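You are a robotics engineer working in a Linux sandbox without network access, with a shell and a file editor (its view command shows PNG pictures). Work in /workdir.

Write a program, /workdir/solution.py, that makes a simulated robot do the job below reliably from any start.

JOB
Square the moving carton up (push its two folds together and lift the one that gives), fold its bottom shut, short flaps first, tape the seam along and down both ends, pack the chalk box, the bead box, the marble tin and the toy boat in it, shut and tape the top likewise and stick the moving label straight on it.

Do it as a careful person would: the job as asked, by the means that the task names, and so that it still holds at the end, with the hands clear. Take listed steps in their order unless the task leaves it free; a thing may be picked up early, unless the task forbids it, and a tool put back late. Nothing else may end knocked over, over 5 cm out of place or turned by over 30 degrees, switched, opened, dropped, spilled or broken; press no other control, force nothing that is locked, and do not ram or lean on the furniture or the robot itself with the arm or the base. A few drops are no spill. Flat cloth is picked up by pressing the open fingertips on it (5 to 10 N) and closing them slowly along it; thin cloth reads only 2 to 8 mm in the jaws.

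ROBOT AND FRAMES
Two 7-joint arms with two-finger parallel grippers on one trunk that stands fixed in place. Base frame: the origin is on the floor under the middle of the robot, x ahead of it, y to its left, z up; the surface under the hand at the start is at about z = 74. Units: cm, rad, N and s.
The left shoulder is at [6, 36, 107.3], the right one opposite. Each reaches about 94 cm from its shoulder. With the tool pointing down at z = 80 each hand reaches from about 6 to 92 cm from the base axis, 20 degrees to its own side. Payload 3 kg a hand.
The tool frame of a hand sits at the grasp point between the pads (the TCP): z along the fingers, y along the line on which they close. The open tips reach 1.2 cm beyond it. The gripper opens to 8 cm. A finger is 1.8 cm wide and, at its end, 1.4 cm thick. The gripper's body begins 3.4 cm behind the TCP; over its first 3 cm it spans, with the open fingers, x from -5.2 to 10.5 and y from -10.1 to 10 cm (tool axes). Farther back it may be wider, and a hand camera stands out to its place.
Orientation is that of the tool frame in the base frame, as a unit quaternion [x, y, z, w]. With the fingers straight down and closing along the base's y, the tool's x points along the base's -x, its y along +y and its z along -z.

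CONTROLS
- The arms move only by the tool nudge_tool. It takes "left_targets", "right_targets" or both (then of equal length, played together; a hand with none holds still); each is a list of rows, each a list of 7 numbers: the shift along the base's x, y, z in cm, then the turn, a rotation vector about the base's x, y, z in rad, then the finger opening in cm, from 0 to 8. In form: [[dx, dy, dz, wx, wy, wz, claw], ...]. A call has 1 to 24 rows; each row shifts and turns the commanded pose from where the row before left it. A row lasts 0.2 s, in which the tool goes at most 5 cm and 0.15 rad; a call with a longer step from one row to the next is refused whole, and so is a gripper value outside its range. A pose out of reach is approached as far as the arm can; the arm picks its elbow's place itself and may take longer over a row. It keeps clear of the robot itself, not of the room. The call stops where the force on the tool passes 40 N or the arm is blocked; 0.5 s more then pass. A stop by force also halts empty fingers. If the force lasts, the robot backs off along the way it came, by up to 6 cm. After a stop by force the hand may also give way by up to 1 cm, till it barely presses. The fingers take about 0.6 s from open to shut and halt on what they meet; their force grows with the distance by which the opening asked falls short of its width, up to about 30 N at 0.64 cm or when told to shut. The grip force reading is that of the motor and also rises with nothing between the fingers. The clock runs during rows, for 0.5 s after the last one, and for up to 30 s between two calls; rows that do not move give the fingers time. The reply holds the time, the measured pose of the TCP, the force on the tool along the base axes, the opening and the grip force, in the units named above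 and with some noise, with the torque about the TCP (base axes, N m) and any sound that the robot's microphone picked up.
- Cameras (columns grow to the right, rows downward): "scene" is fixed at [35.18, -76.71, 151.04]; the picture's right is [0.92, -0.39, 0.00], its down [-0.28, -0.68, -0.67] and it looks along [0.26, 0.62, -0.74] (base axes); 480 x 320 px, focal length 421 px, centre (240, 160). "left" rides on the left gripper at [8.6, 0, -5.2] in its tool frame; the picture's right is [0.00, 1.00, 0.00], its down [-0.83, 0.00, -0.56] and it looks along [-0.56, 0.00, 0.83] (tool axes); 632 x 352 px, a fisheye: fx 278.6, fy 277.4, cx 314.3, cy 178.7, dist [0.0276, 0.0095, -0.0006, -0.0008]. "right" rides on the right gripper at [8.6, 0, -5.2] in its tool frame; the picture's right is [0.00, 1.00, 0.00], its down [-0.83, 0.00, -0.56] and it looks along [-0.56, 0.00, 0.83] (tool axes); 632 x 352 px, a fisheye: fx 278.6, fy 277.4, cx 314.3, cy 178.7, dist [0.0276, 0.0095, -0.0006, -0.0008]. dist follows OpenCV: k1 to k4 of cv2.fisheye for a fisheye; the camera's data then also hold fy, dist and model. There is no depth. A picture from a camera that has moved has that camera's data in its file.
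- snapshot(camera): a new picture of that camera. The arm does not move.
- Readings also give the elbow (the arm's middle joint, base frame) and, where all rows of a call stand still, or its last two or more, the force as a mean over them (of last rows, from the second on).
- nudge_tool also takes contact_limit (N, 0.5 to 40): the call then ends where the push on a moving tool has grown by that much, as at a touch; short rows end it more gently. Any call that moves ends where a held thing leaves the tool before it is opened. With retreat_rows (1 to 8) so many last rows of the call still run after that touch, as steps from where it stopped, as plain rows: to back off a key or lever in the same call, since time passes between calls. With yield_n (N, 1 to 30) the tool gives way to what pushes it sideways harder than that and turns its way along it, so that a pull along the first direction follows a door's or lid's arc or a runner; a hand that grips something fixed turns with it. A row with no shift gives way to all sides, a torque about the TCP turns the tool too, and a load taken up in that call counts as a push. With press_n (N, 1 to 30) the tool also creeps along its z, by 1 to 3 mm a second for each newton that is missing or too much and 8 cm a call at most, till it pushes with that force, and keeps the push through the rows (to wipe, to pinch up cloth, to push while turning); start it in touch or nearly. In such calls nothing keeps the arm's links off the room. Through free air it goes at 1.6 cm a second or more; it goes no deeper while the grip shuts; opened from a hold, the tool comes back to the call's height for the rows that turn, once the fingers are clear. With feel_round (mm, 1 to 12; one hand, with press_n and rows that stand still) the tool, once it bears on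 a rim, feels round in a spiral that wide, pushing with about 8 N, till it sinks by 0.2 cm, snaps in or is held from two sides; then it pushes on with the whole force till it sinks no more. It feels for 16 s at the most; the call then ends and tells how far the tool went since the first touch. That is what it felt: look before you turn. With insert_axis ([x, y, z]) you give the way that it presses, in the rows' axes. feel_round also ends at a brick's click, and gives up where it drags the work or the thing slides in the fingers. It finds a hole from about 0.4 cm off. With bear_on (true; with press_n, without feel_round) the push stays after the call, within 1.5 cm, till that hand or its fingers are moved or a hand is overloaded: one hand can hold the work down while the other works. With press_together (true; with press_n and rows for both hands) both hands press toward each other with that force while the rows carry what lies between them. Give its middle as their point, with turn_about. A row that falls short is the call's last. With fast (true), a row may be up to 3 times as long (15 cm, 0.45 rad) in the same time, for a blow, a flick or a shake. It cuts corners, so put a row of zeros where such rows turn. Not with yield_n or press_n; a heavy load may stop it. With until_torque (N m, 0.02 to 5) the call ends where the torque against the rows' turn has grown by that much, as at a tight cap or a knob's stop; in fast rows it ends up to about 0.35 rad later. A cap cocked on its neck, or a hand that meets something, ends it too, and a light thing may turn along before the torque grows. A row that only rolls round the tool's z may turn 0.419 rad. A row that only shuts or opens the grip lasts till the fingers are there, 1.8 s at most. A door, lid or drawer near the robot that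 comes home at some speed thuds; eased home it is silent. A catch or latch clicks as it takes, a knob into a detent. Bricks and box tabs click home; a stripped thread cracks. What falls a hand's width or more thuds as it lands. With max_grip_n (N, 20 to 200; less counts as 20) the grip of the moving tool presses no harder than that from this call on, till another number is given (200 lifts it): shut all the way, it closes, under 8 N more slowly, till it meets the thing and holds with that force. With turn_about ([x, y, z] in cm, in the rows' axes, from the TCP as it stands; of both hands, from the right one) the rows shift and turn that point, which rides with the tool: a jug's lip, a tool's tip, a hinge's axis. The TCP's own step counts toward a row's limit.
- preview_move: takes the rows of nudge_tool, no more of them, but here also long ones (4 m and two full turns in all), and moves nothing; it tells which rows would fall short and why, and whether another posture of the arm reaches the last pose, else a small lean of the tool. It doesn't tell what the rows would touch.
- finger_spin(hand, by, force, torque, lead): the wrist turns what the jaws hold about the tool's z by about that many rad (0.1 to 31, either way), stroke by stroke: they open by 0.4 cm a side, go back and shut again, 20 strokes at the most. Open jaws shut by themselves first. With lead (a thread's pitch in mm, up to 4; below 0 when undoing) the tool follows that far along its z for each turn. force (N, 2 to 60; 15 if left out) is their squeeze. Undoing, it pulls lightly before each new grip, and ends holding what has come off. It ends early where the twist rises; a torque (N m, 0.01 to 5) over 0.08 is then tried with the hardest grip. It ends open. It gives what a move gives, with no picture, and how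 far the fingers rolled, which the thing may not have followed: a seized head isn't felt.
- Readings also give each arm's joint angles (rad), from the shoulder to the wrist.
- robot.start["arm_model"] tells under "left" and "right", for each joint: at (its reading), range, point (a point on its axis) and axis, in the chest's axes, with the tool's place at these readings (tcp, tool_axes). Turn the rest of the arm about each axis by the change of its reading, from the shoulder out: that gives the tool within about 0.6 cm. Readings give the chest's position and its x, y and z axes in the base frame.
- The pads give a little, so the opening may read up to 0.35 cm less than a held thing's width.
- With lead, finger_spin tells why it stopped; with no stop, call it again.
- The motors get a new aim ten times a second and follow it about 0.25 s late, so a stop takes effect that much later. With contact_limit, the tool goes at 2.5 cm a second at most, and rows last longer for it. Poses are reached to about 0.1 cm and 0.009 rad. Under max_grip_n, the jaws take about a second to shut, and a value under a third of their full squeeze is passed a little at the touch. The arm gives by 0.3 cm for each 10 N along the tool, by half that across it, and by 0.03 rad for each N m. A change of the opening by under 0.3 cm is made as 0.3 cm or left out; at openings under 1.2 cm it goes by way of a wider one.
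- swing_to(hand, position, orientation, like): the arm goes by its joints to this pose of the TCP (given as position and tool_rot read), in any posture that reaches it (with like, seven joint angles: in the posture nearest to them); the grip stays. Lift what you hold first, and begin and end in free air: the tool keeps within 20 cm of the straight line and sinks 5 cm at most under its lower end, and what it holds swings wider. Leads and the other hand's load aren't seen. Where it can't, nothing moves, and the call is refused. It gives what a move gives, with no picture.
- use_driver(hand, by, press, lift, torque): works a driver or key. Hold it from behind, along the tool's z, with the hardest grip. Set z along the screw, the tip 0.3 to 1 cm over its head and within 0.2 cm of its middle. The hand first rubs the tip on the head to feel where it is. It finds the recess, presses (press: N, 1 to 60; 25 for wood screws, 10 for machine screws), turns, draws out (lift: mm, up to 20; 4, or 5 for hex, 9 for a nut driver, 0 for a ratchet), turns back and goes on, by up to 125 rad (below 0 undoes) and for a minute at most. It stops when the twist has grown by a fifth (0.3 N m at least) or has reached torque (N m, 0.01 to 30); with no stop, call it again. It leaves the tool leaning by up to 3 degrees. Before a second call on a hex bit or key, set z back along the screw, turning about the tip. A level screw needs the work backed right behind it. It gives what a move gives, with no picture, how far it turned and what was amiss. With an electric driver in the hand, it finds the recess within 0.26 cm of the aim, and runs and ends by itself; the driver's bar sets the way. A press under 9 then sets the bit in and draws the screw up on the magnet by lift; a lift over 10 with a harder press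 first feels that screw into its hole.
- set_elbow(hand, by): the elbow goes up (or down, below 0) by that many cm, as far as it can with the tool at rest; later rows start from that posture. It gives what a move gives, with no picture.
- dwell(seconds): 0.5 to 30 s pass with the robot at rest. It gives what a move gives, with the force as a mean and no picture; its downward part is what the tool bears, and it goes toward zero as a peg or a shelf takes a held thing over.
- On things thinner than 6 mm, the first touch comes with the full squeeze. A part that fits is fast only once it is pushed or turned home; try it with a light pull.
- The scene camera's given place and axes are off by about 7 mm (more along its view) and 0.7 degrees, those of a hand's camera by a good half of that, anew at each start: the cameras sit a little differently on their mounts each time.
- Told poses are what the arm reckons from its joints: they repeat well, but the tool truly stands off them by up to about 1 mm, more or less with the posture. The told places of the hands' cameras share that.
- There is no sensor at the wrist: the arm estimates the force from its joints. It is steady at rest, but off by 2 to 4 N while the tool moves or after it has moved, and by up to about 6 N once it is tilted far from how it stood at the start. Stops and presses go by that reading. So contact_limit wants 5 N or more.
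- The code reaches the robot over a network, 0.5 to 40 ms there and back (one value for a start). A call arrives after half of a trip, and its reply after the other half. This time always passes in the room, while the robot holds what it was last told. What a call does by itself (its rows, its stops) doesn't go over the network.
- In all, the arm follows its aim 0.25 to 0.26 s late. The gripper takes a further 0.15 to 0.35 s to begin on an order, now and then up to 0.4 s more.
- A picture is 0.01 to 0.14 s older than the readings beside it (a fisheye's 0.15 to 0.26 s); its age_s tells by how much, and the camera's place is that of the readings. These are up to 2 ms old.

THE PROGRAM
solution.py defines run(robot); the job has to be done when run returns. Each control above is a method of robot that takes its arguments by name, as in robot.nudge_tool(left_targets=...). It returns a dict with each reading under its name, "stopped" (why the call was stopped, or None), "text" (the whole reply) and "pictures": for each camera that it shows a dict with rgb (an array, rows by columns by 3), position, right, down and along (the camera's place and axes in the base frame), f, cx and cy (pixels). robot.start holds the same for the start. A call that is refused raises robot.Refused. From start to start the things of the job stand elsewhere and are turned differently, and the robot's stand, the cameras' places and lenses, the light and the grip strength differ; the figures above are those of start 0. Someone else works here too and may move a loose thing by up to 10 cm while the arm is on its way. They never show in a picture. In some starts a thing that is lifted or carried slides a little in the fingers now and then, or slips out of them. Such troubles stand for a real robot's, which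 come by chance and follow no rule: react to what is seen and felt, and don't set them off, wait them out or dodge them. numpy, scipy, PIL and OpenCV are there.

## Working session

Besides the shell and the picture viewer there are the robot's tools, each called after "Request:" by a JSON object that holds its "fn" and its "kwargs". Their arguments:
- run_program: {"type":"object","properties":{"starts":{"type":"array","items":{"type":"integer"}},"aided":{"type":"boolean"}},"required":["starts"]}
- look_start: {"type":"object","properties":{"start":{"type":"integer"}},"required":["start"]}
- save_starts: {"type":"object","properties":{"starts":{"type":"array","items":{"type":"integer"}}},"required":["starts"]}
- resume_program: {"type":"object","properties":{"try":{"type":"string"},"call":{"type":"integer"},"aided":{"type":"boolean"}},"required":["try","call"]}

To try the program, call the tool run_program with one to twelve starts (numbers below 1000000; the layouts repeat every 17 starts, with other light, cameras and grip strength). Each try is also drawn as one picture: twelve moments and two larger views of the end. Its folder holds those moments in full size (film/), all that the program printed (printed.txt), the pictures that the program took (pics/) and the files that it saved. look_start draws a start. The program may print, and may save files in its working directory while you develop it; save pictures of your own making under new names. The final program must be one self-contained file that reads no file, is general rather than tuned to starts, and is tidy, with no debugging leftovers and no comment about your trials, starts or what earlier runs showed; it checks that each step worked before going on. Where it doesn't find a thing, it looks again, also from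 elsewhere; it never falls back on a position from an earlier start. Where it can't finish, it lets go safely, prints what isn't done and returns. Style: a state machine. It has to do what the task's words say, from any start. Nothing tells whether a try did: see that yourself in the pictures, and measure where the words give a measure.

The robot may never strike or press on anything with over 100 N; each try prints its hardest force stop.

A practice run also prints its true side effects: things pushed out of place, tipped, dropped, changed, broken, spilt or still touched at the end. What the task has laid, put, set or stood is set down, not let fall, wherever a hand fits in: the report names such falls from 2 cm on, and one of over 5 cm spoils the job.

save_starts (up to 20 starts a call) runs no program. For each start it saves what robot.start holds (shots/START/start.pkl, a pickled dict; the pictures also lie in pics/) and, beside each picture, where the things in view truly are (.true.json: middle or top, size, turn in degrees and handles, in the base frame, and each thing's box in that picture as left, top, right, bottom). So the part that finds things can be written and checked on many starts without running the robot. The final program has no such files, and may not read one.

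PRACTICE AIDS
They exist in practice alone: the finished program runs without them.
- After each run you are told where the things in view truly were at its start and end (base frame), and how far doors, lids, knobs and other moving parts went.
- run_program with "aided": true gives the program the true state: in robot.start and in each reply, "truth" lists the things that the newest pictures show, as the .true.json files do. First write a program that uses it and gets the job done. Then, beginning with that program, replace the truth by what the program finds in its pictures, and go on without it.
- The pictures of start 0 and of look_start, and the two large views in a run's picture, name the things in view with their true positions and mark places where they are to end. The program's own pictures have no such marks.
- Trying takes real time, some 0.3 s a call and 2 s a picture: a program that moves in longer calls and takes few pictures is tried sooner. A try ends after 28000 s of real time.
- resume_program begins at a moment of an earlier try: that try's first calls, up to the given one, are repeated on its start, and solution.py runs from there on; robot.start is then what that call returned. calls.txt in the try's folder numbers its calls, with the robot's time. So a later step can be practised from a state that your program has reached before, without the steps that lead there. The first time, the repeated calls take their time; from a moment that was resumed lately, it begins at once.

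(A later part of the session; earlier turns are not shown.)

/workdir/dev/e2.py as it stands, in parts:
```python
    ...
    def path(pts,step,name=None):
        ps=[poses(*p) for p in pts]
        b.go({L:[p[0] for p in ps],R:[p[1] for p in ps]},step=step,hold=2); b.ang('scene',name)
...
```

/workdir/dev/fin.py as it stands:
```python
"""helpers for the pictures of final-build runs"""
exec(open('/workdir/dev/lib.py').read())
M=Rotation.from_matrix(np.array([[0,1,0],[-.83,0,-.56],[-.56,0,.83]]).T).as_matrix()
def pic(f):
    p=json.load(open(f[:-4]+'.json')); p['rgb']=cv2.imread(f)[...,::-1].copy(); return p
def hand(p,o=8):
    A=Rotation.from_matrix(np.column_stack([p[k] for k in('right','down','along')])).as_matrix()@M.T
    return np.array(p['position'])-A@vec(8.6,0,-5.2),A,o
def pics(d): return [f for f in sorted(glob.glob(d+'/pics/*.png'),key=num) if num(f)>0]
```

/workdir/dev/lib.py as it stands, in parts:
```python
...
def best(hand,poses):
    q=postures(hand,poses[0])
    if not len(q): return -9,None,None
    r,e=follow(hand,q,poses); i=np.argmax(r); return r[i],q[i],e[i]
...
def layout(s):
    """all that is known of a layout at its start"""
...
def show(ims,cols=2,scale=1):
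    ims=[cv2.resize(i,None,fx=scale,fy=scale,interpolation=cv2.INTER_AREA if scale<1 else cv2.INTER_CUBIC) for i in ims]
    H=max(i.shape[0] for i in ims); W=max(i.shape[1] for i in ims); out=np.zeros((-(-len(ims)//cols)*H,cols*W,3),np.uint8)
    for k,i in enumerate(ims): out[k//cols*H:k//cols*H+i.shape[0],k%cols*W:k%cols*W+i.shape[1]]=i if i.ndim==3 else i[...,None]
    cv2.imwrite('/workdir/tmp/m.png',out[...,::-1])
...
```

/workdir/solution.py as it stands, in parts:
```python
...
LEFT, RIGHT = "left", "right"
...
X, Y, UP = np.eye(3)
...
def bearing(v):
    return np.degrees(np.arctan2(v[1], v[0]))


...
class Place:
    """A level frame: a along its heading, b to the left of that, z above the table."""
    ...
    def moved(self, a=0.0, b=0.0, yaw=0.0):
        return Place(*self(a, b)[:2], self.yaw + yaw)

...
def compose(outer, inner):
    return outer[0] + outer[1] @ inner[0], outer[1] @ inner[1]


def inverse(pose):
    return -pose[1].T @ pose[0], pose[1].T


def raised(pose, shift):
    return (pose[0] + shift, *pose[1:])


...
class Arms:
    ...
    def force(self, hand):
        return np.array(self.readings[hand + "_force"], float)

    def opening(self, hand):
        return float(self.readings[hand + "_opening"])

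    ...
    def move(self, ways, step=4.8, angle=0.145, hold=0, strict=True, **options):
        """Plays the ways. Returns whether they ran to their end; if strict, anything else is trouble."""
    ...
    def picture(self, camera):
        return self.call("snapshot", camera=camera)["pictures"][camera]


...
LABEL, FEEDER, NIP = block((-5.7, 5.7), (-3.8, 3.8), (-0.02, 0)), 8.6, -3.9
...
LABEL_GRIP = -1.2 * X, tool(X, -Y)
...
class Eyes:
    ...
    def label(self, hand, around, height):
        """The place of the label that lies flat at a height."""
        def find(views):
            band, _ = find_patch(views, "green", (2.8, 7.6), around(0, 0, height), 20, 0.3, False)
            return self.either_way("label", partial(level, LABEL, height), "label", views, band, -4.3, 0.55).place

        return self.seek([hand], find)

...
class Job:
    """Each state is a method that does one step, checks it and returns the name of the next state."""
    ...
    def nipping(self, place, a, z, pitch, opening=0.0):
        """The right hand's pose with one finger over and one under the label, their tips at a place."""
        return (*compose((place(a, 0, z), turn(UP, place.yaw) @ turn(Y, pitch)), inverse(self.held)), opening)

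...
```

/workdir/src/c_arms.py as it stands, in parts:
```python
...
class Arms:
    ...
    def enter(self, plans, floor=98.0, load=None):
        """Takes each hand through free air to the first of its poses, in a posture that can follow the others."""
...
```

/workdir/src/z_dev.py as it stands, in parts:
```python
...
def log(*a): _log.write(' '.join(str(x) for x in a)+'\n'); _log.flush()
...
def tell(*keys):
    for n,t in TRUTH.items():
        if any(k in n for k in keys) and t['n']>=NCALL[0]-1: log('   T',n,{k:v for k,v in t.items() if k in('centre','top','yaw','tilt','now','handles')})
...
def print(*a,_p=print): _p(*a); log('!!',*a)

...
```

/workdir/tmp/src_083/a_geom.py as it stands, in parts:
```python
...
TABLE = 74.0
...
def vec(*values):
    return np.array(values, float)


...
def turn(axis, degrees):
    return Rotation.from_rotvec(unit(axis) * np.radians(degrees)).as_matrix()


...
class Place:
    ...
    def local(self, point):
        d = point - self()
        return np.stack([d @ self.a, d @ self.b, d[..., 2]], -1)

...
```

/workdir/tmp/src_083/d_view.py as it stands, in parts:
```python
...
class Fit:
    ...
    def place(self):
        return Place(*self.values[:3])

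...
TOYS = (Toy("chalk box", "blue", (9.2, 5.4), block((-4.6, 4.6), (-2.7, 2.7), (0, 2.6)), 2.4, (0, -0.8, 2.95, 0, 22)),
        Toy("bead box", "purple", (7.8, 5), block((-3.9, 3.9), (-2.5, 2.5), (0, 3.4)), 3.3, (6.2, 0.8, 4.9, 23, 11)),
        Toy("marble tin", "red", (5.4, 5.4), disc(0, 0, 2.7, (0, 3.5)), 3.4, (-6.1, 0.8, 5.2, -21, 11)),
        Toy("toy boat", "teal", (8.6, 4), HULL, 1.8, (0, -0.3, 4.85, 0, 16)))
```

View /workdir/tmp/m.png

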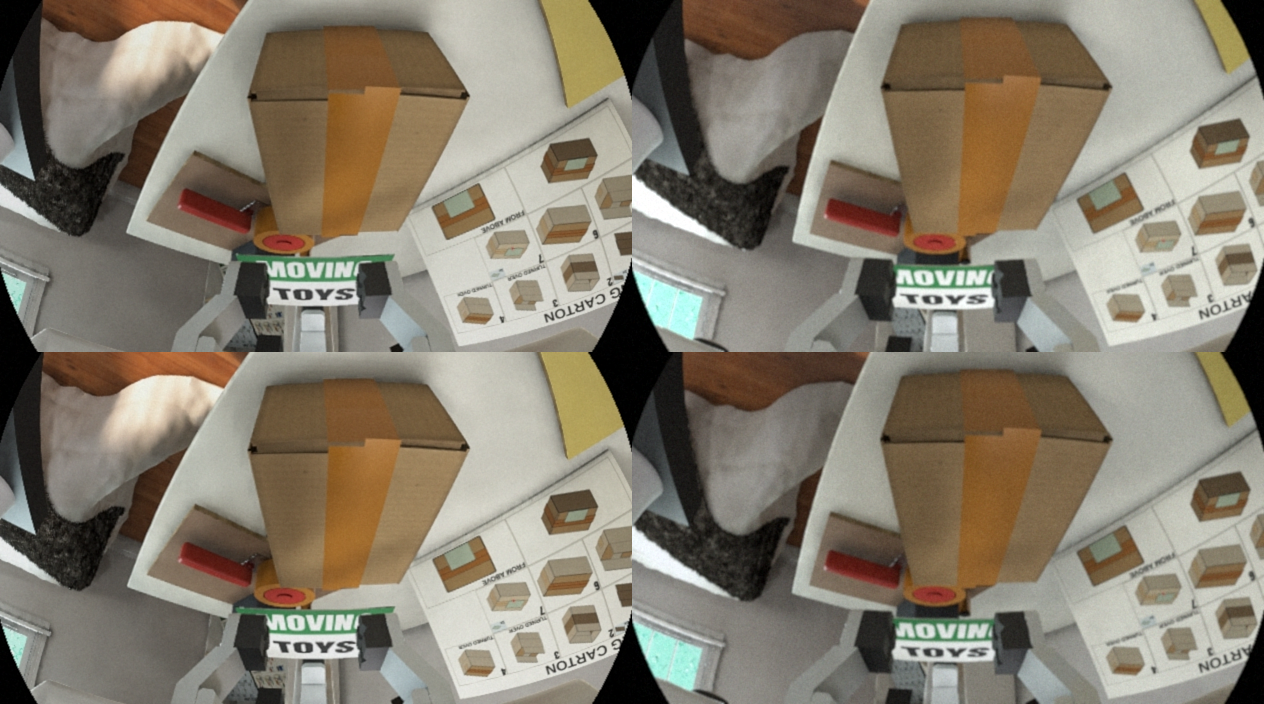

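```bash
cd /workdir && cat > dev/lab2.py <<'E'
exec(open('/workdir/dev/fin.py').read())
ims=[]
for d in sorted(glob.glob('runs/08[489]_start*')):
    fs=pics(d); names=[os.path.basename(f).split('_')[1][0] for f in fs]; s=''.join(names)
    k=s.rfind('rrlll') 
    if k<0: print(d,s[-20:]); continue
    f=fs[k+3]; p=pic(f); im=p['rgb'][190:352,200:430].copy(); cv2.putText(im,d.split('start')[1],(2,14),0,.5,(255,0,0),2); ims.append(im)
show(ims,6,.9)
E
python3 dev/lab2.py
```

```text
runs/089_start1028 rlrlllllllllllllllll
runs/089_start264953 rlrlrlllllllllllllll
```

View /workdir/tmp/m.png

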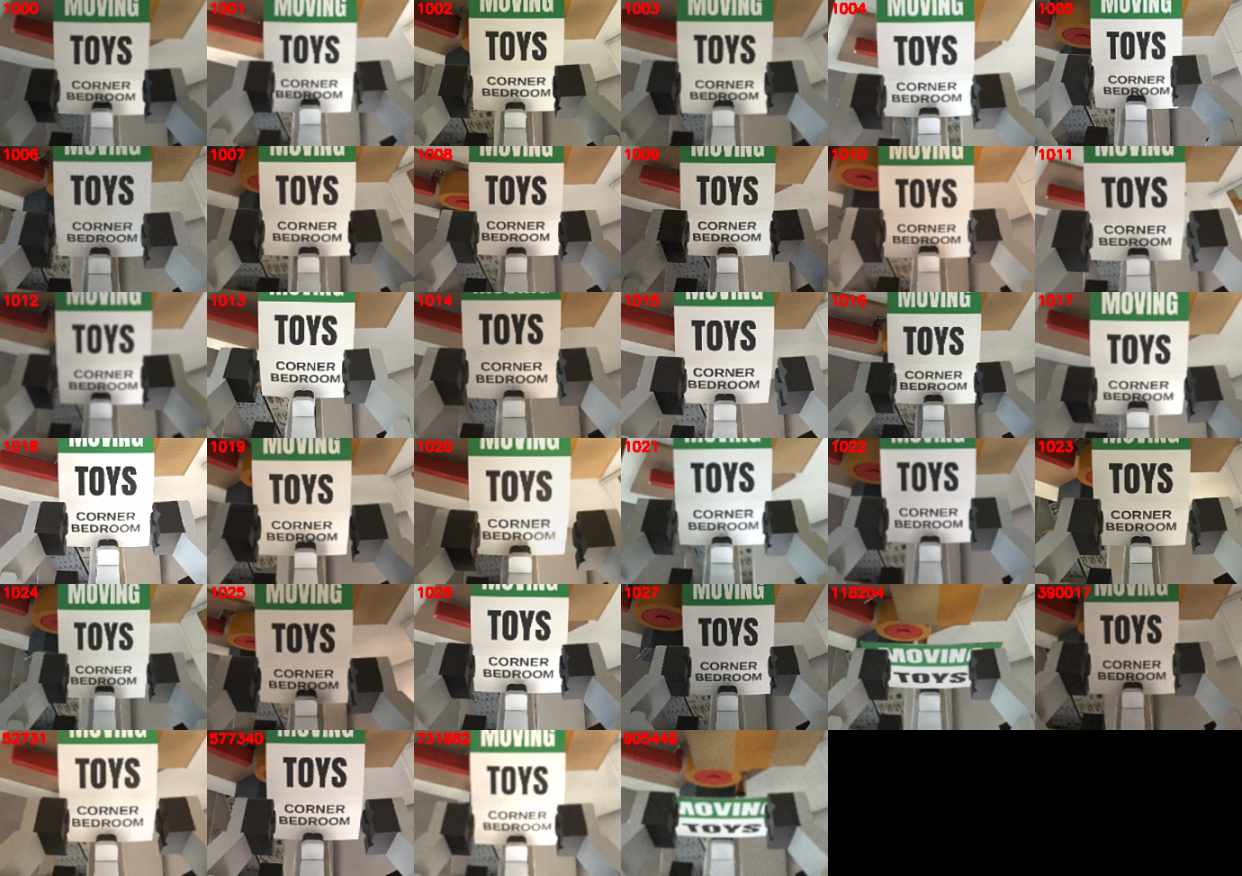

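```bash
cd /workdir && python3 -c "
exec(open('dev/fin.py').read())
ims=[]
for d in ('089_start118204','089_start905449','089_start390017'):
    fs=pics('runs/'+d); s=''.join(os.path.basename(f).split('_')[1][0] for f in fs); k=s.rfind('rrlll')
    print(d,[os.path.basename(f) for f in fs[k-2:k+5]])
    ims+=[pic(f)['rgb'] for f in (fs[k+1],fs[k+2])]
    calls=[l.split() for l in open('runs/'+d+'/calls.txt')]
    snaps=[i for i,c in enumerate(calls) if c[-1]=='snapshot']
    print(' '.join('%s:%s:%s'%(c[0],c[1],c[-1][:5]) for c in calls[snaps[k]:snaps[k+3]+1]))
    for f in fs[k:k+4]: print(hand(pic(f))[0])
show(ims,2,.9)
"
```

```text
089_start118204 ['562_left.png', '563_right.png', '566_right.png', '570_right.png', '578_left.png', '587_left.png', '591_left.png']
517:653.3:snaps 518:653.5:previ 519:656.4:nudge 520:657.9:nudge 521:657.9:snaps 522:659.3:nudge 523:665.2:nudge 524:670.5:nudge 525:674.0:nudge 526:674.0:previ 527:674.7:nudge 528:674.7:snaps 529:676.4:swing 530:677.8:nudge 531:677.8:previ 532:681.6:swing 533:682.4:nudge 534:682.4:previ 535:683.1:nudge 536:684.6:nudge 537:684.6:snaps
[ 62.2 -37.1  91.6]
[ 61.1 -36.6  84.3]
[ 50.1  13.5 107.6]
[48.  10.8 97.2]
089_start905449 ['553_left.png', '554_right.png', '557_right.png', '563_right.png', '570_left.png', '580_left.png', '584_left.png']
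508:653.5:snaps 509:657.1:swing 510:657.8:nudge 511:657.8:previ 512:658.5:nudge 513:660.1:nudge 514:660.1:snaps 515:661.5:nudge 516:663.1:nudge 517:668.4:nudge 518:671.9:nudge 519:672.0:previ 520:672.7:nudge 521:672.7:snaps 522:673.0:previ 523:673.0:previ 524:674.7:nudge 525:678.1:swing 526:678.8:nudge 527:678.8:previ 528:679.6:nudge 529:681.1:nudge 530:681.1:snaps
[ 61.8 -49.5  91.6]
[ 61.4 -49.2  84.2]
[ 51.3   1.3 107.7]
[48.7 -0.7 97.3]
089_start390017 ['555_left.png', '556_right.png', '559_right.png', '563_right.png', '570_left.png', '579_left.png', '580_left.png']
509:663.7:snaps 510:663.9:previ 511:667.6:nudge 512:669.1:nudge 513:669.2:snaps 514:670.6:nudge 515:672.3:nudge 516:677.6:nudge 517:681.2:nudge 518:681.2:previ 519:681.9:nudge 520:682.0:snaps 521:683.9:swing 522:685.1:nudge 523:685.1:previ 524:689.1:swing 525:689.8:nudge 526:689.9:previ 527:690.6:nudge 528:692.1:nudge 529:692.1:snaps
[ 62.5 -37.   91.6]
[ 61.3 -36.9  84.2]
[ 50.4  12.7 107.8]
[48.1 10.  97.2]
```

View /workdir/tmp/m.png

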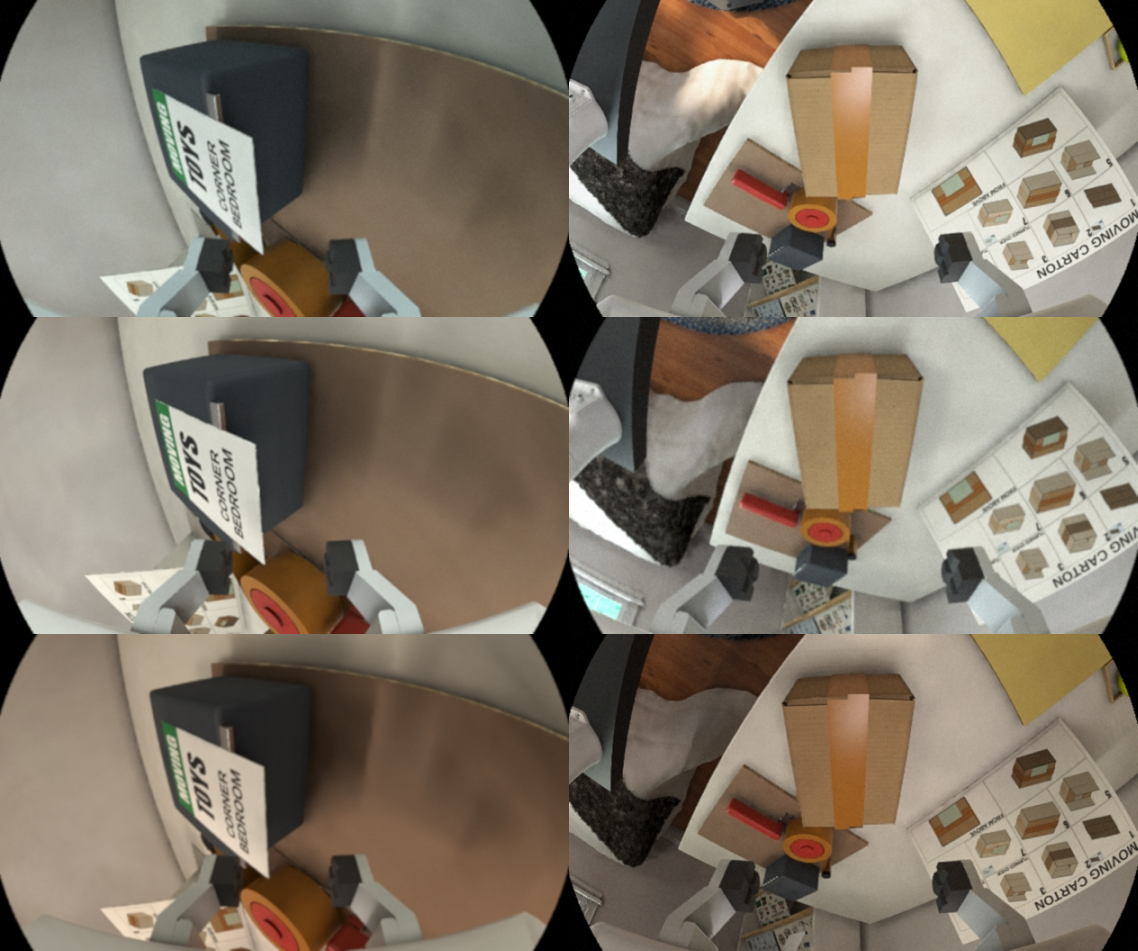

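```bash
cd /workdir && cat > dev/exp.py <<'E'
#!/usr/bin/env python3
# exp.py FILE : all sources + dev logging + a file with its own run()
import sys,glob,os,py_compile
os.chdir('/workdir')
open('solution.py','w').write(''.join(open(f).read() for f in sorted(glob.glob('src/[a-y]_*.py'))+['src/z_dev.py',sys.argv[1]])); py_compile.compile('solution.py',doraise=True)
E
cat > dev/x_peel.py <<'E'
def run(robot):
    job=Job(robot); arms=job.arms; STATE[0]='label'; job.held=inverse(LABEL_GRIP); arms.claw[RIGHT]=0
    def shot(): arms.picture(RIGHT); tell('moving label'); log(arms.opening(RIGHT), arms.readings['right_grip_force'], arms.force(RIGHT))
    shot()
    p,A=compose(arms.pose(RIGHT),job.held); label=Place(p[0],p[1],bearing(A[:,0])).moved(a=-NIP); log(label.values,p)
    peel = [job.nipping(label, NIP + 0.45 * s, FEEDER + 0.8 + 0.83 * s, 46 + s) for s in (2, 6, 11, 16)]
    for pose in peel+[raised(peel[-1], 6 * UP)]:
        arms.move({RIGHT:[pose]},step=0.6); shot()
E
python3 dev/exp.py dev/x_peel.py
```

```text
(no output)
```

Request:
{"fn": "resume_program", "kwargs": {"try": "089_start905449", "call": 516, "aided": true}}

```text
start 905449: the program ran to its end; ended at 674 s after 11 calls; force stops 0; side effects: moving label is still touched; picture: runs/090_start905449/film.png
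truly, at the start (base frame, cm): moving carton middle [56.5, 1.2, 74.2], turned -95.0 degrees; chalk box middle [52.5, 22.3, 76.4], turned -3.0 degrees; moving carton inside top [52.0, 1.6, 81.8], turned -95.0 degrees; bead box middle [73.5, 31.0, 76.8], turned -3.0 degrees; marble tin middle [63.3, 30.6, 76.8], turned -90.0 degrees; toy boat middle [68.1, 22.0, 77.0], turned -4.0 degrees; moving label middle [69.9, -49.1, 82.6], turned -88.0 degrees; small yellow play board middle [62.0, 32.0, 74.5], turned -90.0 degrees; red tape gun middle [62.3, -33.0, 78.0], turned 2.0 degrees; moving carton back top flap middle [64.0, -14.5, 75.1], turned to 0.0 degrees (shut 90.0, open 0.0); moving carton back wall middle [55.1, -13.7, 75.1], turned to 178.0 degrees (shut 90.0, open 0.0); moving carton back bottom flap middle [46.3, -12.9, 75.1], turned to 0.0 degrees (shut 90.0, open 0.0); small brown play board middle [62.7, -41.5, 74.5], turned -88.0 degrees; moving carton left wall middle [56.8, 4.7, 74.8], turned to 2.0 degrees (shut 90.0, open 0.0); tennis ball middle [85.2, 47.5, 77.3], turned 95.0 degrees; moving carton left top flap middle [65.2, 4.0, 74.8], turned to 0.0 degrees (shut 90.0, open 0.0)
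truly, at the end (base frame, cm): moving carton middle [64.2, -4.3, 79.2], turned -58.0 degrees; chalk box middle [58.6, -8.2, 75.6], turned -148.0 degrees; moving carton inside top [57.7, -8.3, 74.8], turned -58.0 degrees; bead box middle [53.4, -2.6, 76.4], turned 32.0 degrees; marble tin middle [61.2, -15.3, 76.5], turned -101.0 degrees; toy boat middle [58.9, -7.8, 78.9], turned 33.0 degrees; moving label middle [77.9, -48.8, 101.3], turned -89.0 degrees; moving carton left top flap middle [54.1, -2.3, 83.9], turned to 89.9 degrees (shut 90.0, open 0.0); label feeder middle [72.6, -49.0, 78.8], turned -88.0 degrees; moving carton front top flap middle [61.0, -6.3, 84.3], turned to 90.3 degrees (shut 90.0, open 0.0); moving carton back top flap middle [54.8, -10.9, 84.3], turned to 90.2 degrees (shut 90.0, open 0.0); moving carton left wall middle [51.9, 0.9, 79.2], turned to 87.5 degrees (shut 90.0, open 0.0); moving carton right top flap middle [61.7, -14.9, 83.9], turned to 89.9 degrees (shut 90.0, open 0.0); red tape gun middle [62.0, -33.0, 78.0], turned 1.0 degrees; small brown play board middle [62.7, -41.5, 74.5], turned -88.0 degrees; moving carton back wall middle [51.6, -13.0, 79.2], turned to 92.5 degrees (shut 90.0, open 0.0)
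truly, parts that move: moving carton back top flap turns from 90 (shut) to 0 (open) degrees: 0 at the start, -126.1 to 90.3 on the way, 90.2 at the end; moving carton back wall turns from 90 (shut) to 0 (open) degrees: 178 at the start, 78.7 to 178 on the way, 92.5 at the end; moving carton back bottom flap turns from 90 (shut) to 0 (open) degrees: 0 at the start, -26.8 to 90.1 on the way, 90 at the end; moving carton left wall turns from 90 (shut) to 0 (open) degrees: 2 at the start, 2 to 101.3 on the way, 87.5 at the end; moving carton left top flap turns from 90 (shut) to 0 (open) degrees: 0 at the start, -123 to 92.4 on the way, 89.9 at the end; moving carton front top flap turns from 90 (shut) to 0 (open) degrees: 0 at the start, -123.8 to 90.3 on the way, 90.3 at the end; moving carton front bottom flap turns from 90 (shut) to 0 (open) degrees: 0 at the start, -28.7 to 90.1 on the way, 90 at the end; moving carton left bottom flap turns from 90 (shut) to 0 (open) degrees: 0 at the start, -1.4 to 96.8 on the way, 89.7 at the end
```

```bash
cd /workdir; cut -c1-200 runs/090*/log.txt; python3 -c "
exec(open('dev/fin.py').read())
show([cv2.imread(f)[120:,130:500,::-1] for f in sorted(glob.glob('runs/090*/0*_r.png'))],3,1)
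"
```

```text
   T moving label {'centre': [70.8, -49.0, 83.4], 'yaw': -88.0, 'tilt': 7}
0.61 38.1 [ 2.7  2.9 -0.1]
(70.23275854302288, -49.035678953517575, 1.2627282537957036) [ 66.3 -49.1  83.4]
#2 664s R[66.4 -49.1 86.0] F[0.6 2.1 0.2] o0.6 q[-1.52 1.21 1.19 2.12 -2.14 0.49 -0.57] 
   T moving label {'centre': [71.7, -49.0, 85.0], 'yaw': -88.0, 'tilt': 9}
0.61 37.7 [0.6 2.1 0.2]
#4 666s R[68.3 -49.0 89.3] F[1.2 2.3 0.4] o0.6 q[-1.48 1.14 1.24 2.09 -1.88 0.54 -0.72] 
   T moving label {'centre': [73.5, -48.9, 87.9], 'yaw': -89.0, 'tilt': 12}
0.61 37.5 [1.2 2.3 0.4]
#6 669s R[70.7 -48.9 93.6] F[1.4 0.8 0.0] o0.6 q[-1.44 1.10 1.32 2.03 -1.60 0.66 -0.91] 
   T moving label {'centre': [75.7, -48.8, 91.5], 'yaw': -89.0, 'tilt': 17}
0.61 38.1 [1.4 0.8 0. ]
#8 671s R[73.0 -48.8 97.8] F[0.6 0.9 0.1] o0.6 q[-1.38 1.07 1.39 1.92 -1.39 0.81 -1.03] 
   T moving label {'centre': [77.9, -48.7, 95.4], 'yaw': -89.0, 'tilt': 21}
0.61 38.2 [0.6 0.9 0.1]
#10 674s R[73.0 -48.8 103.8] F[1.6 1.8 0.1] o0.6 q[-1.41 1.04 1.50 1.90 -1.30 0.90 -1.09] 
   T moving label {'centre': [77.9, -48.8, 101.3], 'yaw': -89.0, 'tilt': 21}
0.61 37.7 [1.6 1.8 0.1]
```

View /workdir/tmp/m.png

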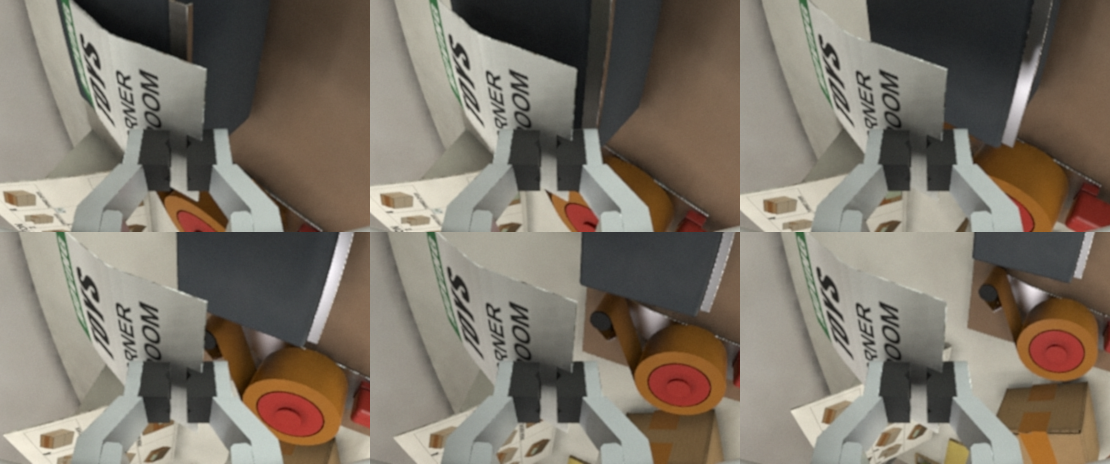

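```bash
cd /workdir && for d in runs/08[0-2]*; do s=${d##*start}; echo -n "$d L$((s%17)) "; awk '/== take_label/{f=1} /== stick_label/{f=0} f' $d/log.txt | grep -E "o0\.[0-9] " | head -1 | cut -c1-110; echo; done | grep -v '^$' | head -30; for d in runs/0[78]*; do s=${d##*start}; if [ $((s%17)) = 8 ] && [ -f $d/log.txt ]; then echo $d; awk '/== take_toy/{f++} /== pack_toy/{if(f)exit} f' $d/log.txt | grep -E '^#|toy' | cut -c1-170; fi; done | tail -32
```

```text
runs/080_start322 L16 
runs/081_start322 L16 
runs/082_start327 L4 #502 649s R[61.3 -41.7 84.7] F[2.6 -1.1 15.7] o0.3 q[-1.65 1.45 1.27 2.37 -2.40 0.74 -0.51] 
runs/082_start328 L5 #509 663s R[58.9 -59.0 84.9] F[-1.2 -1.4 11.0] o0.1 q[-1.84 1.29 1.18 2.22 -2.21 0.42 -0.72] 
runs/082_start329 L6 #496 659s R[69.3 -50.0 84.2] F[-1.1 1.7 1.0] o0.4 q[-1.50 1.41 1.23 2.04 -2.25 0.62 -0.58] 
runs/082_start330 L7 #520 677s R[54.0 -47.7 84.7] F[-8.1 -0.1 12.1] o0.3 q[-1.84 1.16 1.21 2.48 -2.46 0.50 -0.35] 
runs/082_start332 L9 #516 686s R[62.0 -53.1 84.6] F[0.7 1.2 9.8] o0.3 q[-1.70 1.29 1.19 2.20 -2.27 0.47 -0.60] 
runs/082_start334 L11 #504 664s R[64.2 -52.0 84.7] F[8.5 -1.1 11.7] o0.2 q[-1.69 1.44 1.25 2.19 -2.31 0.63 -0.61] 
runs/082_start337 L14 #500 654s R[66.2 -52.8 85.0] F[0.2 0.7 10.5] o0.2 q[-1.64 1.43 1.26 2.13 -2.29 0.65 -0.58] 
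runs/082_start339 L16 #488 644s R[64.1 -36.7 84.5] F[1.3 3.2 5.9] o0.2 q[-1.47 1.43 1.29 2.32 -2.44 0.85 -0.32] 
runs/082_start340 L0 #503 661s R[64.5 -52.2 84.9] F[6.9 0.0 13.1] o0.0 q[-1.69 1.44 1.25 2.18 -2.28 0.61 -0.66] 
runs/082_start341 L1 #499 644s R[76.3 -58.2 84.9] F[4.4 -2.0 7.9] o0.1 q[-1.32 1.35 1.11 1.68 -1.88 0.37 -0.91] 
runs/082_start342 L2 #507 671s R[58.2 -45.5 84.6] F[-0.9 -0.6 5.2] o0.4 q[-1.74 1.30 1.22 2.40 -2.39 0.58 -0.48] 
runs/082_start343 L3 #517 690s R[65.6 -36.8 84.9] F[8.5 0.2 13.3] o0.1 q[-1.43 1.43 1.30 2.28 -2.43 0.88 -0.29] 
```

```bash
cd /workdir && cat > dev/reach2.py <<'E'
exec(open('/workdir/dev/lib.py').read())
held=inverse(LABEL_GRIP)
def nip(place,a,z,pitch): return compose((place(a, 0, z), turn(UP, place.yaw) @ turn(Y, pitch)), inverse(held))
for s in range(17):
    T=layout(s); t=T['moving label']; L=Place(*t['centre'][:2],t['yaw']+90); out=[]
    for p in (46,35,30,27):
        near=[nip(L,NIP-b,FEEDER+z,p) for b,z in ((7,7),(4,.6),(0,.6))]; peel=[nip(L,NIP+.45*k,FEEDER+.8+.83*k,np.interp(k,[0,16],[p,62])) for k in (2,6,11,16)]
        r,q,e=best(RIGHT,near+peel); out.append('%d: %.2f'%(p,r))
    d=[]
    for toy in TOYS:
        t=T[toy.name]; d.append('%.1f'%np.linalg.norm(vec(*t['centre'][:2])-(6,36)))
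    print(s,np.round(L.values,1),*out,'toys',*d)
E
python3 dev/reach2.py
```

```text
0 [ 68.9 -52.4  -1. ] 46: 0.51 35: 0.20 30: 0.07 27: -0.01 toys 49.6 67.7 57.6 64.3
1 [ 80.7 -58.    0. ] 46: 0.59 35: 0.38 30: 0.23 27: 0.13 toys 75.1 66.9 66.2 75.1
2 [ 63.1 -44.9   3. ] 46: 0.41 35: 0.12 30: -0.01 27: -0.07 toys 37.2 57.6 47.4 52.6
3 [ 70.  -37.1  -2. ] 46: 0.42 35: 0.08 30: -0.07 27: -9.00 toys 46.6 67.7 57.5 62.2
4 [ 66.  -41.4   3. ] 46: 0.41 35: 0.10 30: -0.03 27: -0.11 toys 43.5 46.2 47.1 37.7
5 [ 63.4 -58.9  -1. ] 46: 0.56 35: 0.26 30: 0.14 27: 0.07 toys 60.6 38.8 49.0 45.3
6 [ 74.2 -50.4  -2. ] 46: 0.55 35: 0.21 30: 0.07 27: 0.01 toys 53.3 72.7 62.5 68.5
7 [ 59.  -47.7   2. ] 46: 0.35 35: 0.12 30: 0.01 27: -0.05 toys 58.1 47.3 47.7 56.0
8 [ 79.  -59.8   0. ] 46: 0.58 35: 0.39 30: 0.24 27: 0.15 toys 79.5 70.4 70.3 78.9
9 [ 66.9 -53.    0. ] 46: 0.52 35: 0.21 30: 0.08 27: 0.01 toys 44.8 63.0 53.0 59.7
10 [ 72.8 -40.4   4. ] 46: 0.50 35: 0.16 30: 0.02 27: -0.06 toys 53.8 53.3 55.9 46.1
11 [ 68.7 -52.   -3. ] 46: 0.49 35: 0.17 30: 0.04 27: -0.01 toys 50.1 68.2 58.2 64.9
12 [ 70.  -49.1   2. ] 46: 0.52 35: 0.20 30: 0.07 27: -0.00 toys 48.5 67.7 57.6 63.7
13 [ 72.4 -49.    8. ] 46: 0.62 35: 0.29 30: 0.16 27: 0.08 toys 44.9 65.0 54.8 60.3
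14 [ 70.8 -53.3  -4. ] 46: 0.52 35: 0.19 30: 0.06 27: 0.00 toys 50.1 68.2 58.2 64.9
15 [ 71.2 -46.3   4. ] 46: 0.53 35: 0.20 30: 0.07 27: -0.00 toys 45.9 57.0 54.5 46.8
16 [ 69.  -36.6   0. ] 46: 0.41 35: 0.07 30: -0.09 27: -9.00 toys 46.4 67.8 57.6 62.0
```

```bash
cd /workdir && cat > dev/x_nip.py <<'E'
def run(robot):
    job=Job(robot); arms=job.arms; STATE[0]='label'; job.held=inverse(LABEL_GRIP)
    def shot():
        arms.picture(RIGHT); t=TRUTH['moving label']; p,A=compose(arms.pose(RIGHT),job.held)
        print('o %.2f g %.0f'%(arms.opening(RIGHT), arms.readings['right_grip_force']), 'F',arms.force(RIGHT),'tips',label.local(p)-FEEDER*UP,'label',label.local(vec(*t['centre']))-FEEDER*UP,t['tilt'],'in hand',(vec(*t['centre'])-p)@A)
    label=Place(69.9,-49.1,2).moved(a=ERR[0]); 
    at=lambda a,z,o,p=PITCH: job.nipping(label,a,FEEDER+z+ERR[1],p,o)
    a0,z0,_=STAGES[0]
    near=[at(a0-7,7,4),at(a0-4,z0,4),at(a0,z0,4)]
    peel = [job.nipping(label, NIP + 0.45 * s, FEEDER + 0.8 + 0.83 * s, 46 + s) for s in (6, 11, 16)]
    arms.enter({RIGHT: near + peel}, TABLE + FEEDER + 4)
    arms.move({RIGHT: near[1:2]}, step=1.5)
    for st in STAGES:
        arms.move({RIGHT:[at(*st)]},step=1.5,hold=2,strict=False); shot()
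    arms.move({RIGHT: peel + [raised(peel[-1], 6 * UP)]}, step=0.6,strict=False); shot()
E
cat > dev/nip.sh <<'E'
cat dev/x_nip.py > tmp/x.py; echo "$1" >> tmp/x.py; python3 dev/exp.py tmp/x.py
E
sh dev/nip.sh "ERR=(0,0); PITCH=46; STAGES=[(-3.3,0.25,4),(-3.8,-0.2,2.6),(-3.8,0.3,2.0),(-3.8,0.8,1.4),(-3.7,1.4,0.8),(-3.6,1.8,0)]"
```

```text
(no output)
```

Request:
{"fn": "resume_program", "kwargs": {"try": "089_start905449", "call": 508, "aided": true}}

```text
start 905449: the program ran to its end; ended at 676 s after 20 calls; force stops 0; side effects: moving label is still touched; picture: runs/091_start905449/film.png
truly, at the start (base frame, cm): moving carton middle [56.5, 1.2, 74.2], turned -95.0 degrees; chalk box middle [52.5, 22.3, 76.4], turned -3.0 degrees; moving carton inside top [52.0, 1.6, 81.8], turned -95.0 degrees; bead box middle [73.5, 31.0, 76.8], turned -3.0 degrees; marble tin middle [63.3, 30.6, 76.8], turned -90.0 degrees; toy boat middle [68.1, 22.0, 77.0], turned -4.0 degrees; moving label middle [69.9, -49.1, 82.6], turned -88.0 degrees; small yellow play board middle [62.0, 32.0, 74.5], turned -90.0 degrees; red tape gun middle [62.3, -33.0, 78.0], turned 2.0 degrees; moving carton back top flap middle [64.0, -14.5, 75.1], turned to 0.0 degrees (shut 90.0, open 0.0); moving carton back wall middle [55.1, -13.7, 75.1], turned to 178.0 degrees (shut 90.0, open 0.0); moving carton back bottom flap middle [46.3, -12.9, 75.1], turned to 0.0 degrees (shut 90.0, open 0.0); small brown play board middle [62.7, -41.5, 74.5], turned -88.0 degrees; moving carton left wall middle [56.8, 4.7, 74.8], turned to 2.0 degrees (shut 90.0, open 0.0); tennis ball middle [85.2, 47.5, 77.3], turned 95.0 degrees; moving carton left top flap middle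 [65.2, 4.0, 74.8], turned to 0.0 degrees (shut 90.0, open 0.0)
truly, at the end (base frame, cm): moving carton middle [64.2, -4.3, 79.2], turned -58.0 degrees; chalk box middle [58.6, -8.2, 75.6], turned -148.0 degrees; moving carton inside top [57.7, -8.3, 74.8], turned -58.0 degrees; bead box middle [53.4, -2.6, 76.4], turned 32.0 degrees; marble tin middle [61.2, -15.3, 76.5], turned -101.0 degrees; toy boat middle [58.9, -7.8, 78.9], turned 33.0 degrees; moving label middle [74.7, -48.9, 98.7], turned -88.0 degrees; moving carton left top flap middle [54.1, -2.3, 83.9], turned to 89.9 degrees (shut 90.0, open 0.0); label feeder middle [72.6, -49.0, 78.8], turned -88.0 degrees; moving carton front top flap middle [61.0, -6.3, 84.3], turned to 90.3 degrees (shut 90.0, open 0.0); moving carton back top flap middle [54.8, -10.9, 84.3], turned to 90.2 degrees (shut 90.0, open 0.0); moving carton left wall middle [51.9, 0.9, 79.2], turned to 87.5 degrees (shut 90.0, open 0.0); moving carton right top flap middle [61.7, -14.9, 83.9], turned to 89.9 degrees (shut 90.0, open 0.0); red tape gun middle [62.0, -33.0, 78.0], turned 1.0 degrees; small brown play board middle [62.8, -41.5, 74.5], turned -88.0 degrees; moving carton back wall middle [51.6, -13.0, 79.2], turned to 92.5 degrees (shut 90.0, open 0.0)
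truly, parts that move: moving carton back top flap turns from 90 (shut) to 0 (open) degrees: 0 at the start, -126.1 to 90.3 on the way, 90.2 at the end; moving carton back wall turns from 90 (shut) to 0 (open) degrees: 178 at the start, 78.7 to 178 on the way, 92.5 at the end; moving carton back bottom flap turns from 90 (shut) to 0 (open) degrees: 0 at the start, -26.8 to 90.1 on the way, 90 at the end; moving carton left wall turns from 90 (shut) to 0 (open) degrees: 2 at the start, 2 to 101.3 on the way, 87.5 at the end; moving carton left top flap turns from 90 (shut) to 0 (open) degrees: 0 at the start, -123 to 92.4 on the way, 89.9 at the end; moving carton front top flap turns from 90 (shut) to 0 (open) degrees: 0 at the start, -123.8 to 90.3 on the way, 90.3 at the end; moving carton front bottom flap turns from 90 (shut) to 0 (open) degrees: 0 at the start, -28.7 to 90.1 on the way, 90 at the end; moving carton left bottom flap turns from 90 (shut) to 0 (open) degrees: 0 at the start, -1.4 to 96.8 on the way, 89.7 at the end
o 3.99 g 0 F [0.5 2.2 0.7] tips [-3.3  0.   0.2] label [ 0.  0. -0.] 0 in hand [ 2.5 -0.   2.2]
o 2.58 g 0 F [1.9 2.5 0.5] tips [-3.9 -0.  -0.2] label [ 0.  0. -0.] 0 in hand [2.6 0.  2.9]
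o 2.01 g 0 F [-0.6  2.3 -0.2] tips [-3.9  0.   0.3] label [ 0.1 -0.   0.3] 0 in hand [ 2.8 -0.   2.9]
o 1.44 g 1 F [-0.9  1.8  0.8] tips [-3.9 -0.   0.8] label [ 0.2 -0.   0.7] 0 in hand [2.9 0.1 2.8]
o 0.87 g 0 F [1.4 1.7 0. ] tips [-3.8 -0.   1.4] label [ 0.4 -0.   1. ] 0 in hand [3.1 0.  2.7]
o 0.04 g 38 F [1.7 2.4 0.5] tips [-3.7 -0.   1.8] label [ 0.5 -0.   1.4] 0 in hand [3.2 0.  2.7]
o 0.04 g 38 F [ 0.   2.3 -0.5] tips [ 3.2  0.  20.1] label [ 4.8  0.  16.1] 68 in hand [ 4.3 -0.  -0.5]
```

```bash
cd /workdir; cat > dev/nipshow.py <<'E'
exec(open('/workdir/dev/fin.py').read())
d=sorted(glob.glob('runs/*'))[-1]
show([cv2.imread(f)[130:,180:450,::-1] for f in sorted(glob.glob(d+'/0*_r.png'))],4,1)
E
python3 dev/nipshow.py
```

```text
(no output)
```

View /workdir/tmp/m.png

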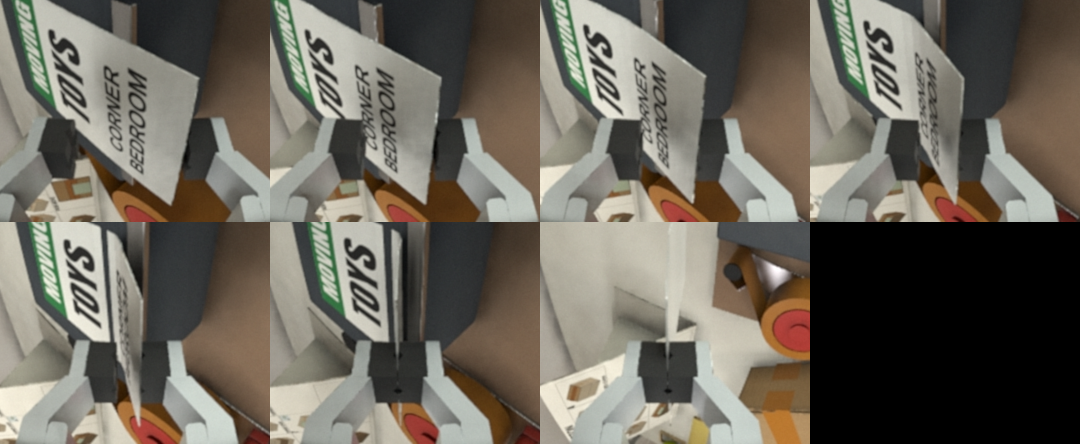

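```bash
cd /workdir && sh dev/nip.sh "ERR=(-0.5,0.2); PITCH=46; STAGES=[(-3.2,0.1,4),(-3.5,0.2,2.4),(-3.3,1.3,1.4),(-3.2,1.6,0)]"
```

```text
(no output)
```

Request:
{"fn": "resume_program", "kwargs": {"try": "089_start905449", "call": 508, "aided": true}}

```text
start 905449: the program ran to its end; ended at 673 s after 16 calls; force stops 0; side effects: moving label is still touched; picture: runs/092_start905449/film.png
truly, at the start (base frame, cm): moving carton middle [56.5, 1.2, 74.2], turned -95.0 degrees; chalk box middle [52.5, 22.3, 76.4], turned -3.0 degrees; moving carton inside top [52.0, 1.6, 81.8], turned -95.0 degrees; bead box middle [73.5, 31.0, 76.8], turned -3.0 degrees; marble tin middle [63.3, 30.6, 76.8], turned -90.0 degrees; toy boat middle [68.1, 22.0, 77.0], turned -4.0 degrees; moving label middle [69.9, -49.1, 82.6], turned -88.0 degrees; small yellow play board middle [62.0, 32.0, 74.5], turned -90.0 degrees; red tape gun middle [62.3, -33.0, 78.0], turned 2.0 degrees; moving carton back top flap middle [64.0, -14.5, 75.1], turned to 0.0 degrees (shut 90.0, open 0.0); moving carton back wall middle [55.1, -13.7, 75.1], turned to 178.0 degrees (shut 90.0, open 0.0); moving carton back bottom flap middle [46.3, -12.9, 75.1], turned to 0.0 degrees (shut 90.0, open 0.0); small brown play board middle [62.7, -41.5, 74.5], turned -88.0 degrees; moving carton left wall middle [56.8, 4.7, 74.8], turned to 2.0 degrees (shut 90.0, open 0.0); tennis ball middle [85.2, 47.5, 77.3], turned 95.0 degrees; moving carton left top flap middle [65.2, 4.0, 74.8], turned to 0.0 degrees (shut 90.0, open 0.0)
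truly, at the end (base frame, cm): moving carton middle [64.2, -4.3, 79.2], turned -58.0 degrees; moving label middle [74.3, -49.0, 98.6], turned -88.0 degrees; moving carton left top flap middle [54.1, -2.3, 83.9], turned to 89.9 degrees (shut 90.0, open 0.0); label feeder middle [72.5, -49.0, 78.8], turned -88.0 degrees; moving carton front top flap middle [61.0, -6.3, 84.3], turned to 90.3 degrees (shut 90.0, open 0.0); moving carton back top flap middle [54.8, -10.9, 84.3], turned to 90.2 degrees (shut 90.0, open 0.0); moving carton left wall middle [51.9, 0.9, 79.2], turned to 87.5 degrees (shut 90.0, open 0.0); moving carton right top flap middle [61.7, -14.9, 83.9], turned to 89.9 degrees (shut 90.0, open 0.0); red tape gun middle [62.0, -33.0, 78.0], turned 1.0 degrees; small brown play board middle [62.7, -41.5, 74.5], turned -88.0 degrees; moving carton back wall middle [51.6, -13.0, 79.2], turned to 92.5 degrees (shut 90.0, open 0.0); moving carton right wall middle [63.8, -18.1, 79.2], turned to 87.5 degrees (shut 90.0, open 0.0)
truly, parts that move: moving carton back top flap turns from 90 (shut) to 0 (open) degrees: 0 at the start, 0 to 90.2 on the way, 90.2 at the end; moving carton back wall turns from 90 (shut) to 0 (open) degrees: 178 at the start, 92.5 to 178 on the way, 92.5 at the end; moving carton back bottom flap turns from 90 (shut) to 0 (open) degrees: 0 at the start, 0 to 0 on the way, 0 at the end; moving carton left wall turns from 90 (shut) to 0 (open) degrees: 2 at the start, 2 to 87.5 on the way, 87.5 at the end; moving carton left top flap turns from 90 (shut) to 0 (open) degrees: 0 at the start, 0 to 89.9 on the way, 89.9 at the end; moving carton front top flap turns from 90 (shut) to 0 (open) degrees: 90.3 at the start, 90.3 to 90.3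 on the way, 90.3 at the end; moving carton right top flap turns from 90 (shut) to 0 (open) degrees: 89.9 at the start, 89.9 to 89.9 on the way, 89.9 at the end; moving carton right wall turns from 90 (shut) to 0 (open) degrees: 87.5 at the start, 87.5 to 87.5 on the way, 87.5 at the end
o 3.99 g 0 F [0.6 2.4 0.7] tips [-3.2  0.   0.2] label [ 0.5  0.  -0. ] 0 in hand [ 2.8 -0.   2.5]
o 2.39 g 0 F [2.  2.6 0.3] tips [-3.5  0.   0.4] label [0.5 0.  0.2] 0 in hand [ 2.9 -0.   2.8]
o 1.41 g 0 F [ 1.9  2.2 -1. ] tips [-3.3  0.   1.5] label [ 0.8 -0.   0.9] 0 in hand [ 3.3 -0.   2.6]
o 0.04 g 38 F [2.1 1.8 2.5] tips [-3.2  0.   1.8] label [ 1.  -0.   1.4] 1 in hand [ 3.3 -0.1  2.7]
o 0.04 g 38 F [0.5 2.7 0.3] tips [ 3.3 -0.  20.1] label [ 4.9 -0.1 16. ] 68 in hand [ 4.4 -0.  -0.5]
```

```bash
cd /workdir; sh dev/nip.sh "ERR=(0.5,-0.2); PITCH=46; STAGES=[(-3.2,0.1,4),(-3.5,0.2,2.4),(-3.3,1.3,1.4),(-3.2,1.6,0)]"
```

```text
(no output)
```

Request:
{"fn": "resume_program", "kwargs": {"try": "089_start905449", "call": 508, "aided": true}}

```text
start 905449: the program ran to its end; ended at 674 s after 16 calls; force stops 0; side effects: moving label is still touched; picture: runs/093_start905449/film.png
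truly, at the start (base frame, cm): moving carton middle [56.5, 1.2, 74.2], turned -95.0 degrees; chalk box middle [52.5, 22.3, 76.4], turned -3.0 degrees; moving carton inside top [52.0, 1.6, 81.8], turned -95.0 degrees; bead box middle [73.5, 31.0, 76.8], turned -3.0 degrees; marble tin middle [63.3, 30.6, 76.8], turned -90.0 degrees; toy boat middle [68.1, 22.0, 77.0], turned -4.0 degrees; moving label middle [69.9, -49.1, 82.6], turned -88.0 degrees; small yellow play board middle [62.0, 32.0, 74.5], turned -90.0 degrees; red tape gun middle [62.3, -33.0, 78.0], turned 2.0 degrees; moving carton back top flap middle [64.0, -14.5, 75.1], turned to 0.0 degrees (shut 90.0, open 0.0); moving carton back wall middle [55.1, -13.7, 75.1], turned to 178.0 degrees (shut 90.0, open 0.0); moving carton back bottom flap middle [46.3, -12.9, 75.1], turned to 0.0 degrees (shut 90.0, open 0.0); small brown play board middle [62.7, -41.5, 74.5], turned -88.0 degrees; moving carton left wall middle [56.8, 4.7, 74.8], turned to 2.0 degrees (shut 90.0, open 0.0); tennis ball middle [85.2, 47.5, 77.3], turned 95.0 degrees; moving carton left top flap middle [65.2, 4.0, 74.8], turned to 0.0 degrees (shut 90.0, open 0.0)
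truly, at the end (base frame, cm): moving carton middle [64.2, -4.3, 79.2], turned -58.0 degrees; moving label middle [74.8, -49.0, 99.6], turned -88.0 degrees; moving carton left top flap middle [54.1, -2.3, 83.9], turned to 89.9 degrees (shut 90.0, open 0.0); label feeder middle [72.5, -49.0, 78.8], turned -88.0 degrees; moving carton front top flap middle [61.0, -6.3, 84.3], turned to 90.3 degrees (shut 90.0, open 0.0); moving carton back top flap middle [54.8, -10.9, 84.3], turned to 90.2 degrees (shut 90.0, open 0.0); moving carton left wall middle [51.9, 0.9, 79.2], turned to 87.5 degrees (shut 90.0, open 0.0); moving carton right top flap middle [61.7, -14.9, 83.9], turned to 89.9 degrees (shut 90.0, open 0.0); red tape gun middle [62.0, -33.0, 78.0], turned 1.0 degrees; moving carton back wall middle [51.6, -13.0, 79.2], turned to 92.5 degrees (shut 90.0, open 0.0); small brown play board middle [62.7, -41.5, 74.5], turned -88.0 degrees; moving carton right wall middle [63.8, -18.1, 79.2], turned to 87.5 degrees (shut 90.0, open 0.0)
truly, parts that move: moving carton back top flap turns from 90 (shut) to 0 (open) degrees: 0 at the start, 0 to 90.2 on the way, 90.2 at the end; moving carton back wall turns from 90 (shut) to 0 (open) degrees: 178 at the start, 92.5 to 178 on the way, 92.5 at the end; moving carton back bottom flap turns from 90 (shut) to 0 (open) degrees: 0 at the start, 0 to 0 on the way, 0 at the end; moving carton left wall turns from 90 (shut) to 0 (open) degrees: 2 at the start, 2 to 87.5 on the way, 87.5 at the end; moving carton left top flap turns from 90 (shut) to 0 (open) degrees: 0 at the start, 0 to 89.9 on the way, 89.9 at the end; moving carton front top flap turns from 90 (shut) to 0 (open) degrees: 90.3 at the start, 90.3 to 90.3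 on the way, 90.3 at the end; moving carton right top flap turns from 90 (shut) to 0 (open) degrees: 89.9 at the start, 89.9 to 89.9 on the way, 89.9 at the end; moving carton right wall turns from 90 (shut) to 0 (open) degrees: 87.5 at the start, 87.5 to 87.5 on the way, 87.5 at the end
o 3.99 g 0 F [0.9 2.7 0.4] tips [-3.2  0.  -0.2] label [-0.5 -0.  -0. ] 0 in hand [ 1.8 -0.   2.1]
o 2.39 g 0 F [ 2.5  2.8 -0.2] tips [-3.5  0.  -0. ] label [-0.4 -0.   0.2] 0 in hand [ 2.  -0.   2.4]
o 1.41 g 0 F [ 1.   1.9 -0.4] tips [-3.3  0.1  1.1] label [-0.1 -0.   1.1] 0 in hand [ 2.2 -0.1  2.3]
o 0.04 g 38 F [0.9 2.4 0.3] tips [-3.3  0.   1.4] label [ 0.2 -0.   1.5] 4 in hand [ 2.3 -0.   2.6]
o 0.04 g 38 F [2.  1.9 0.1] tips [ 3.3  0.  20.2] label [ 4.4 -0.1 16.9] 68 in hand [ 3.4 -0.1 -0.6]
```

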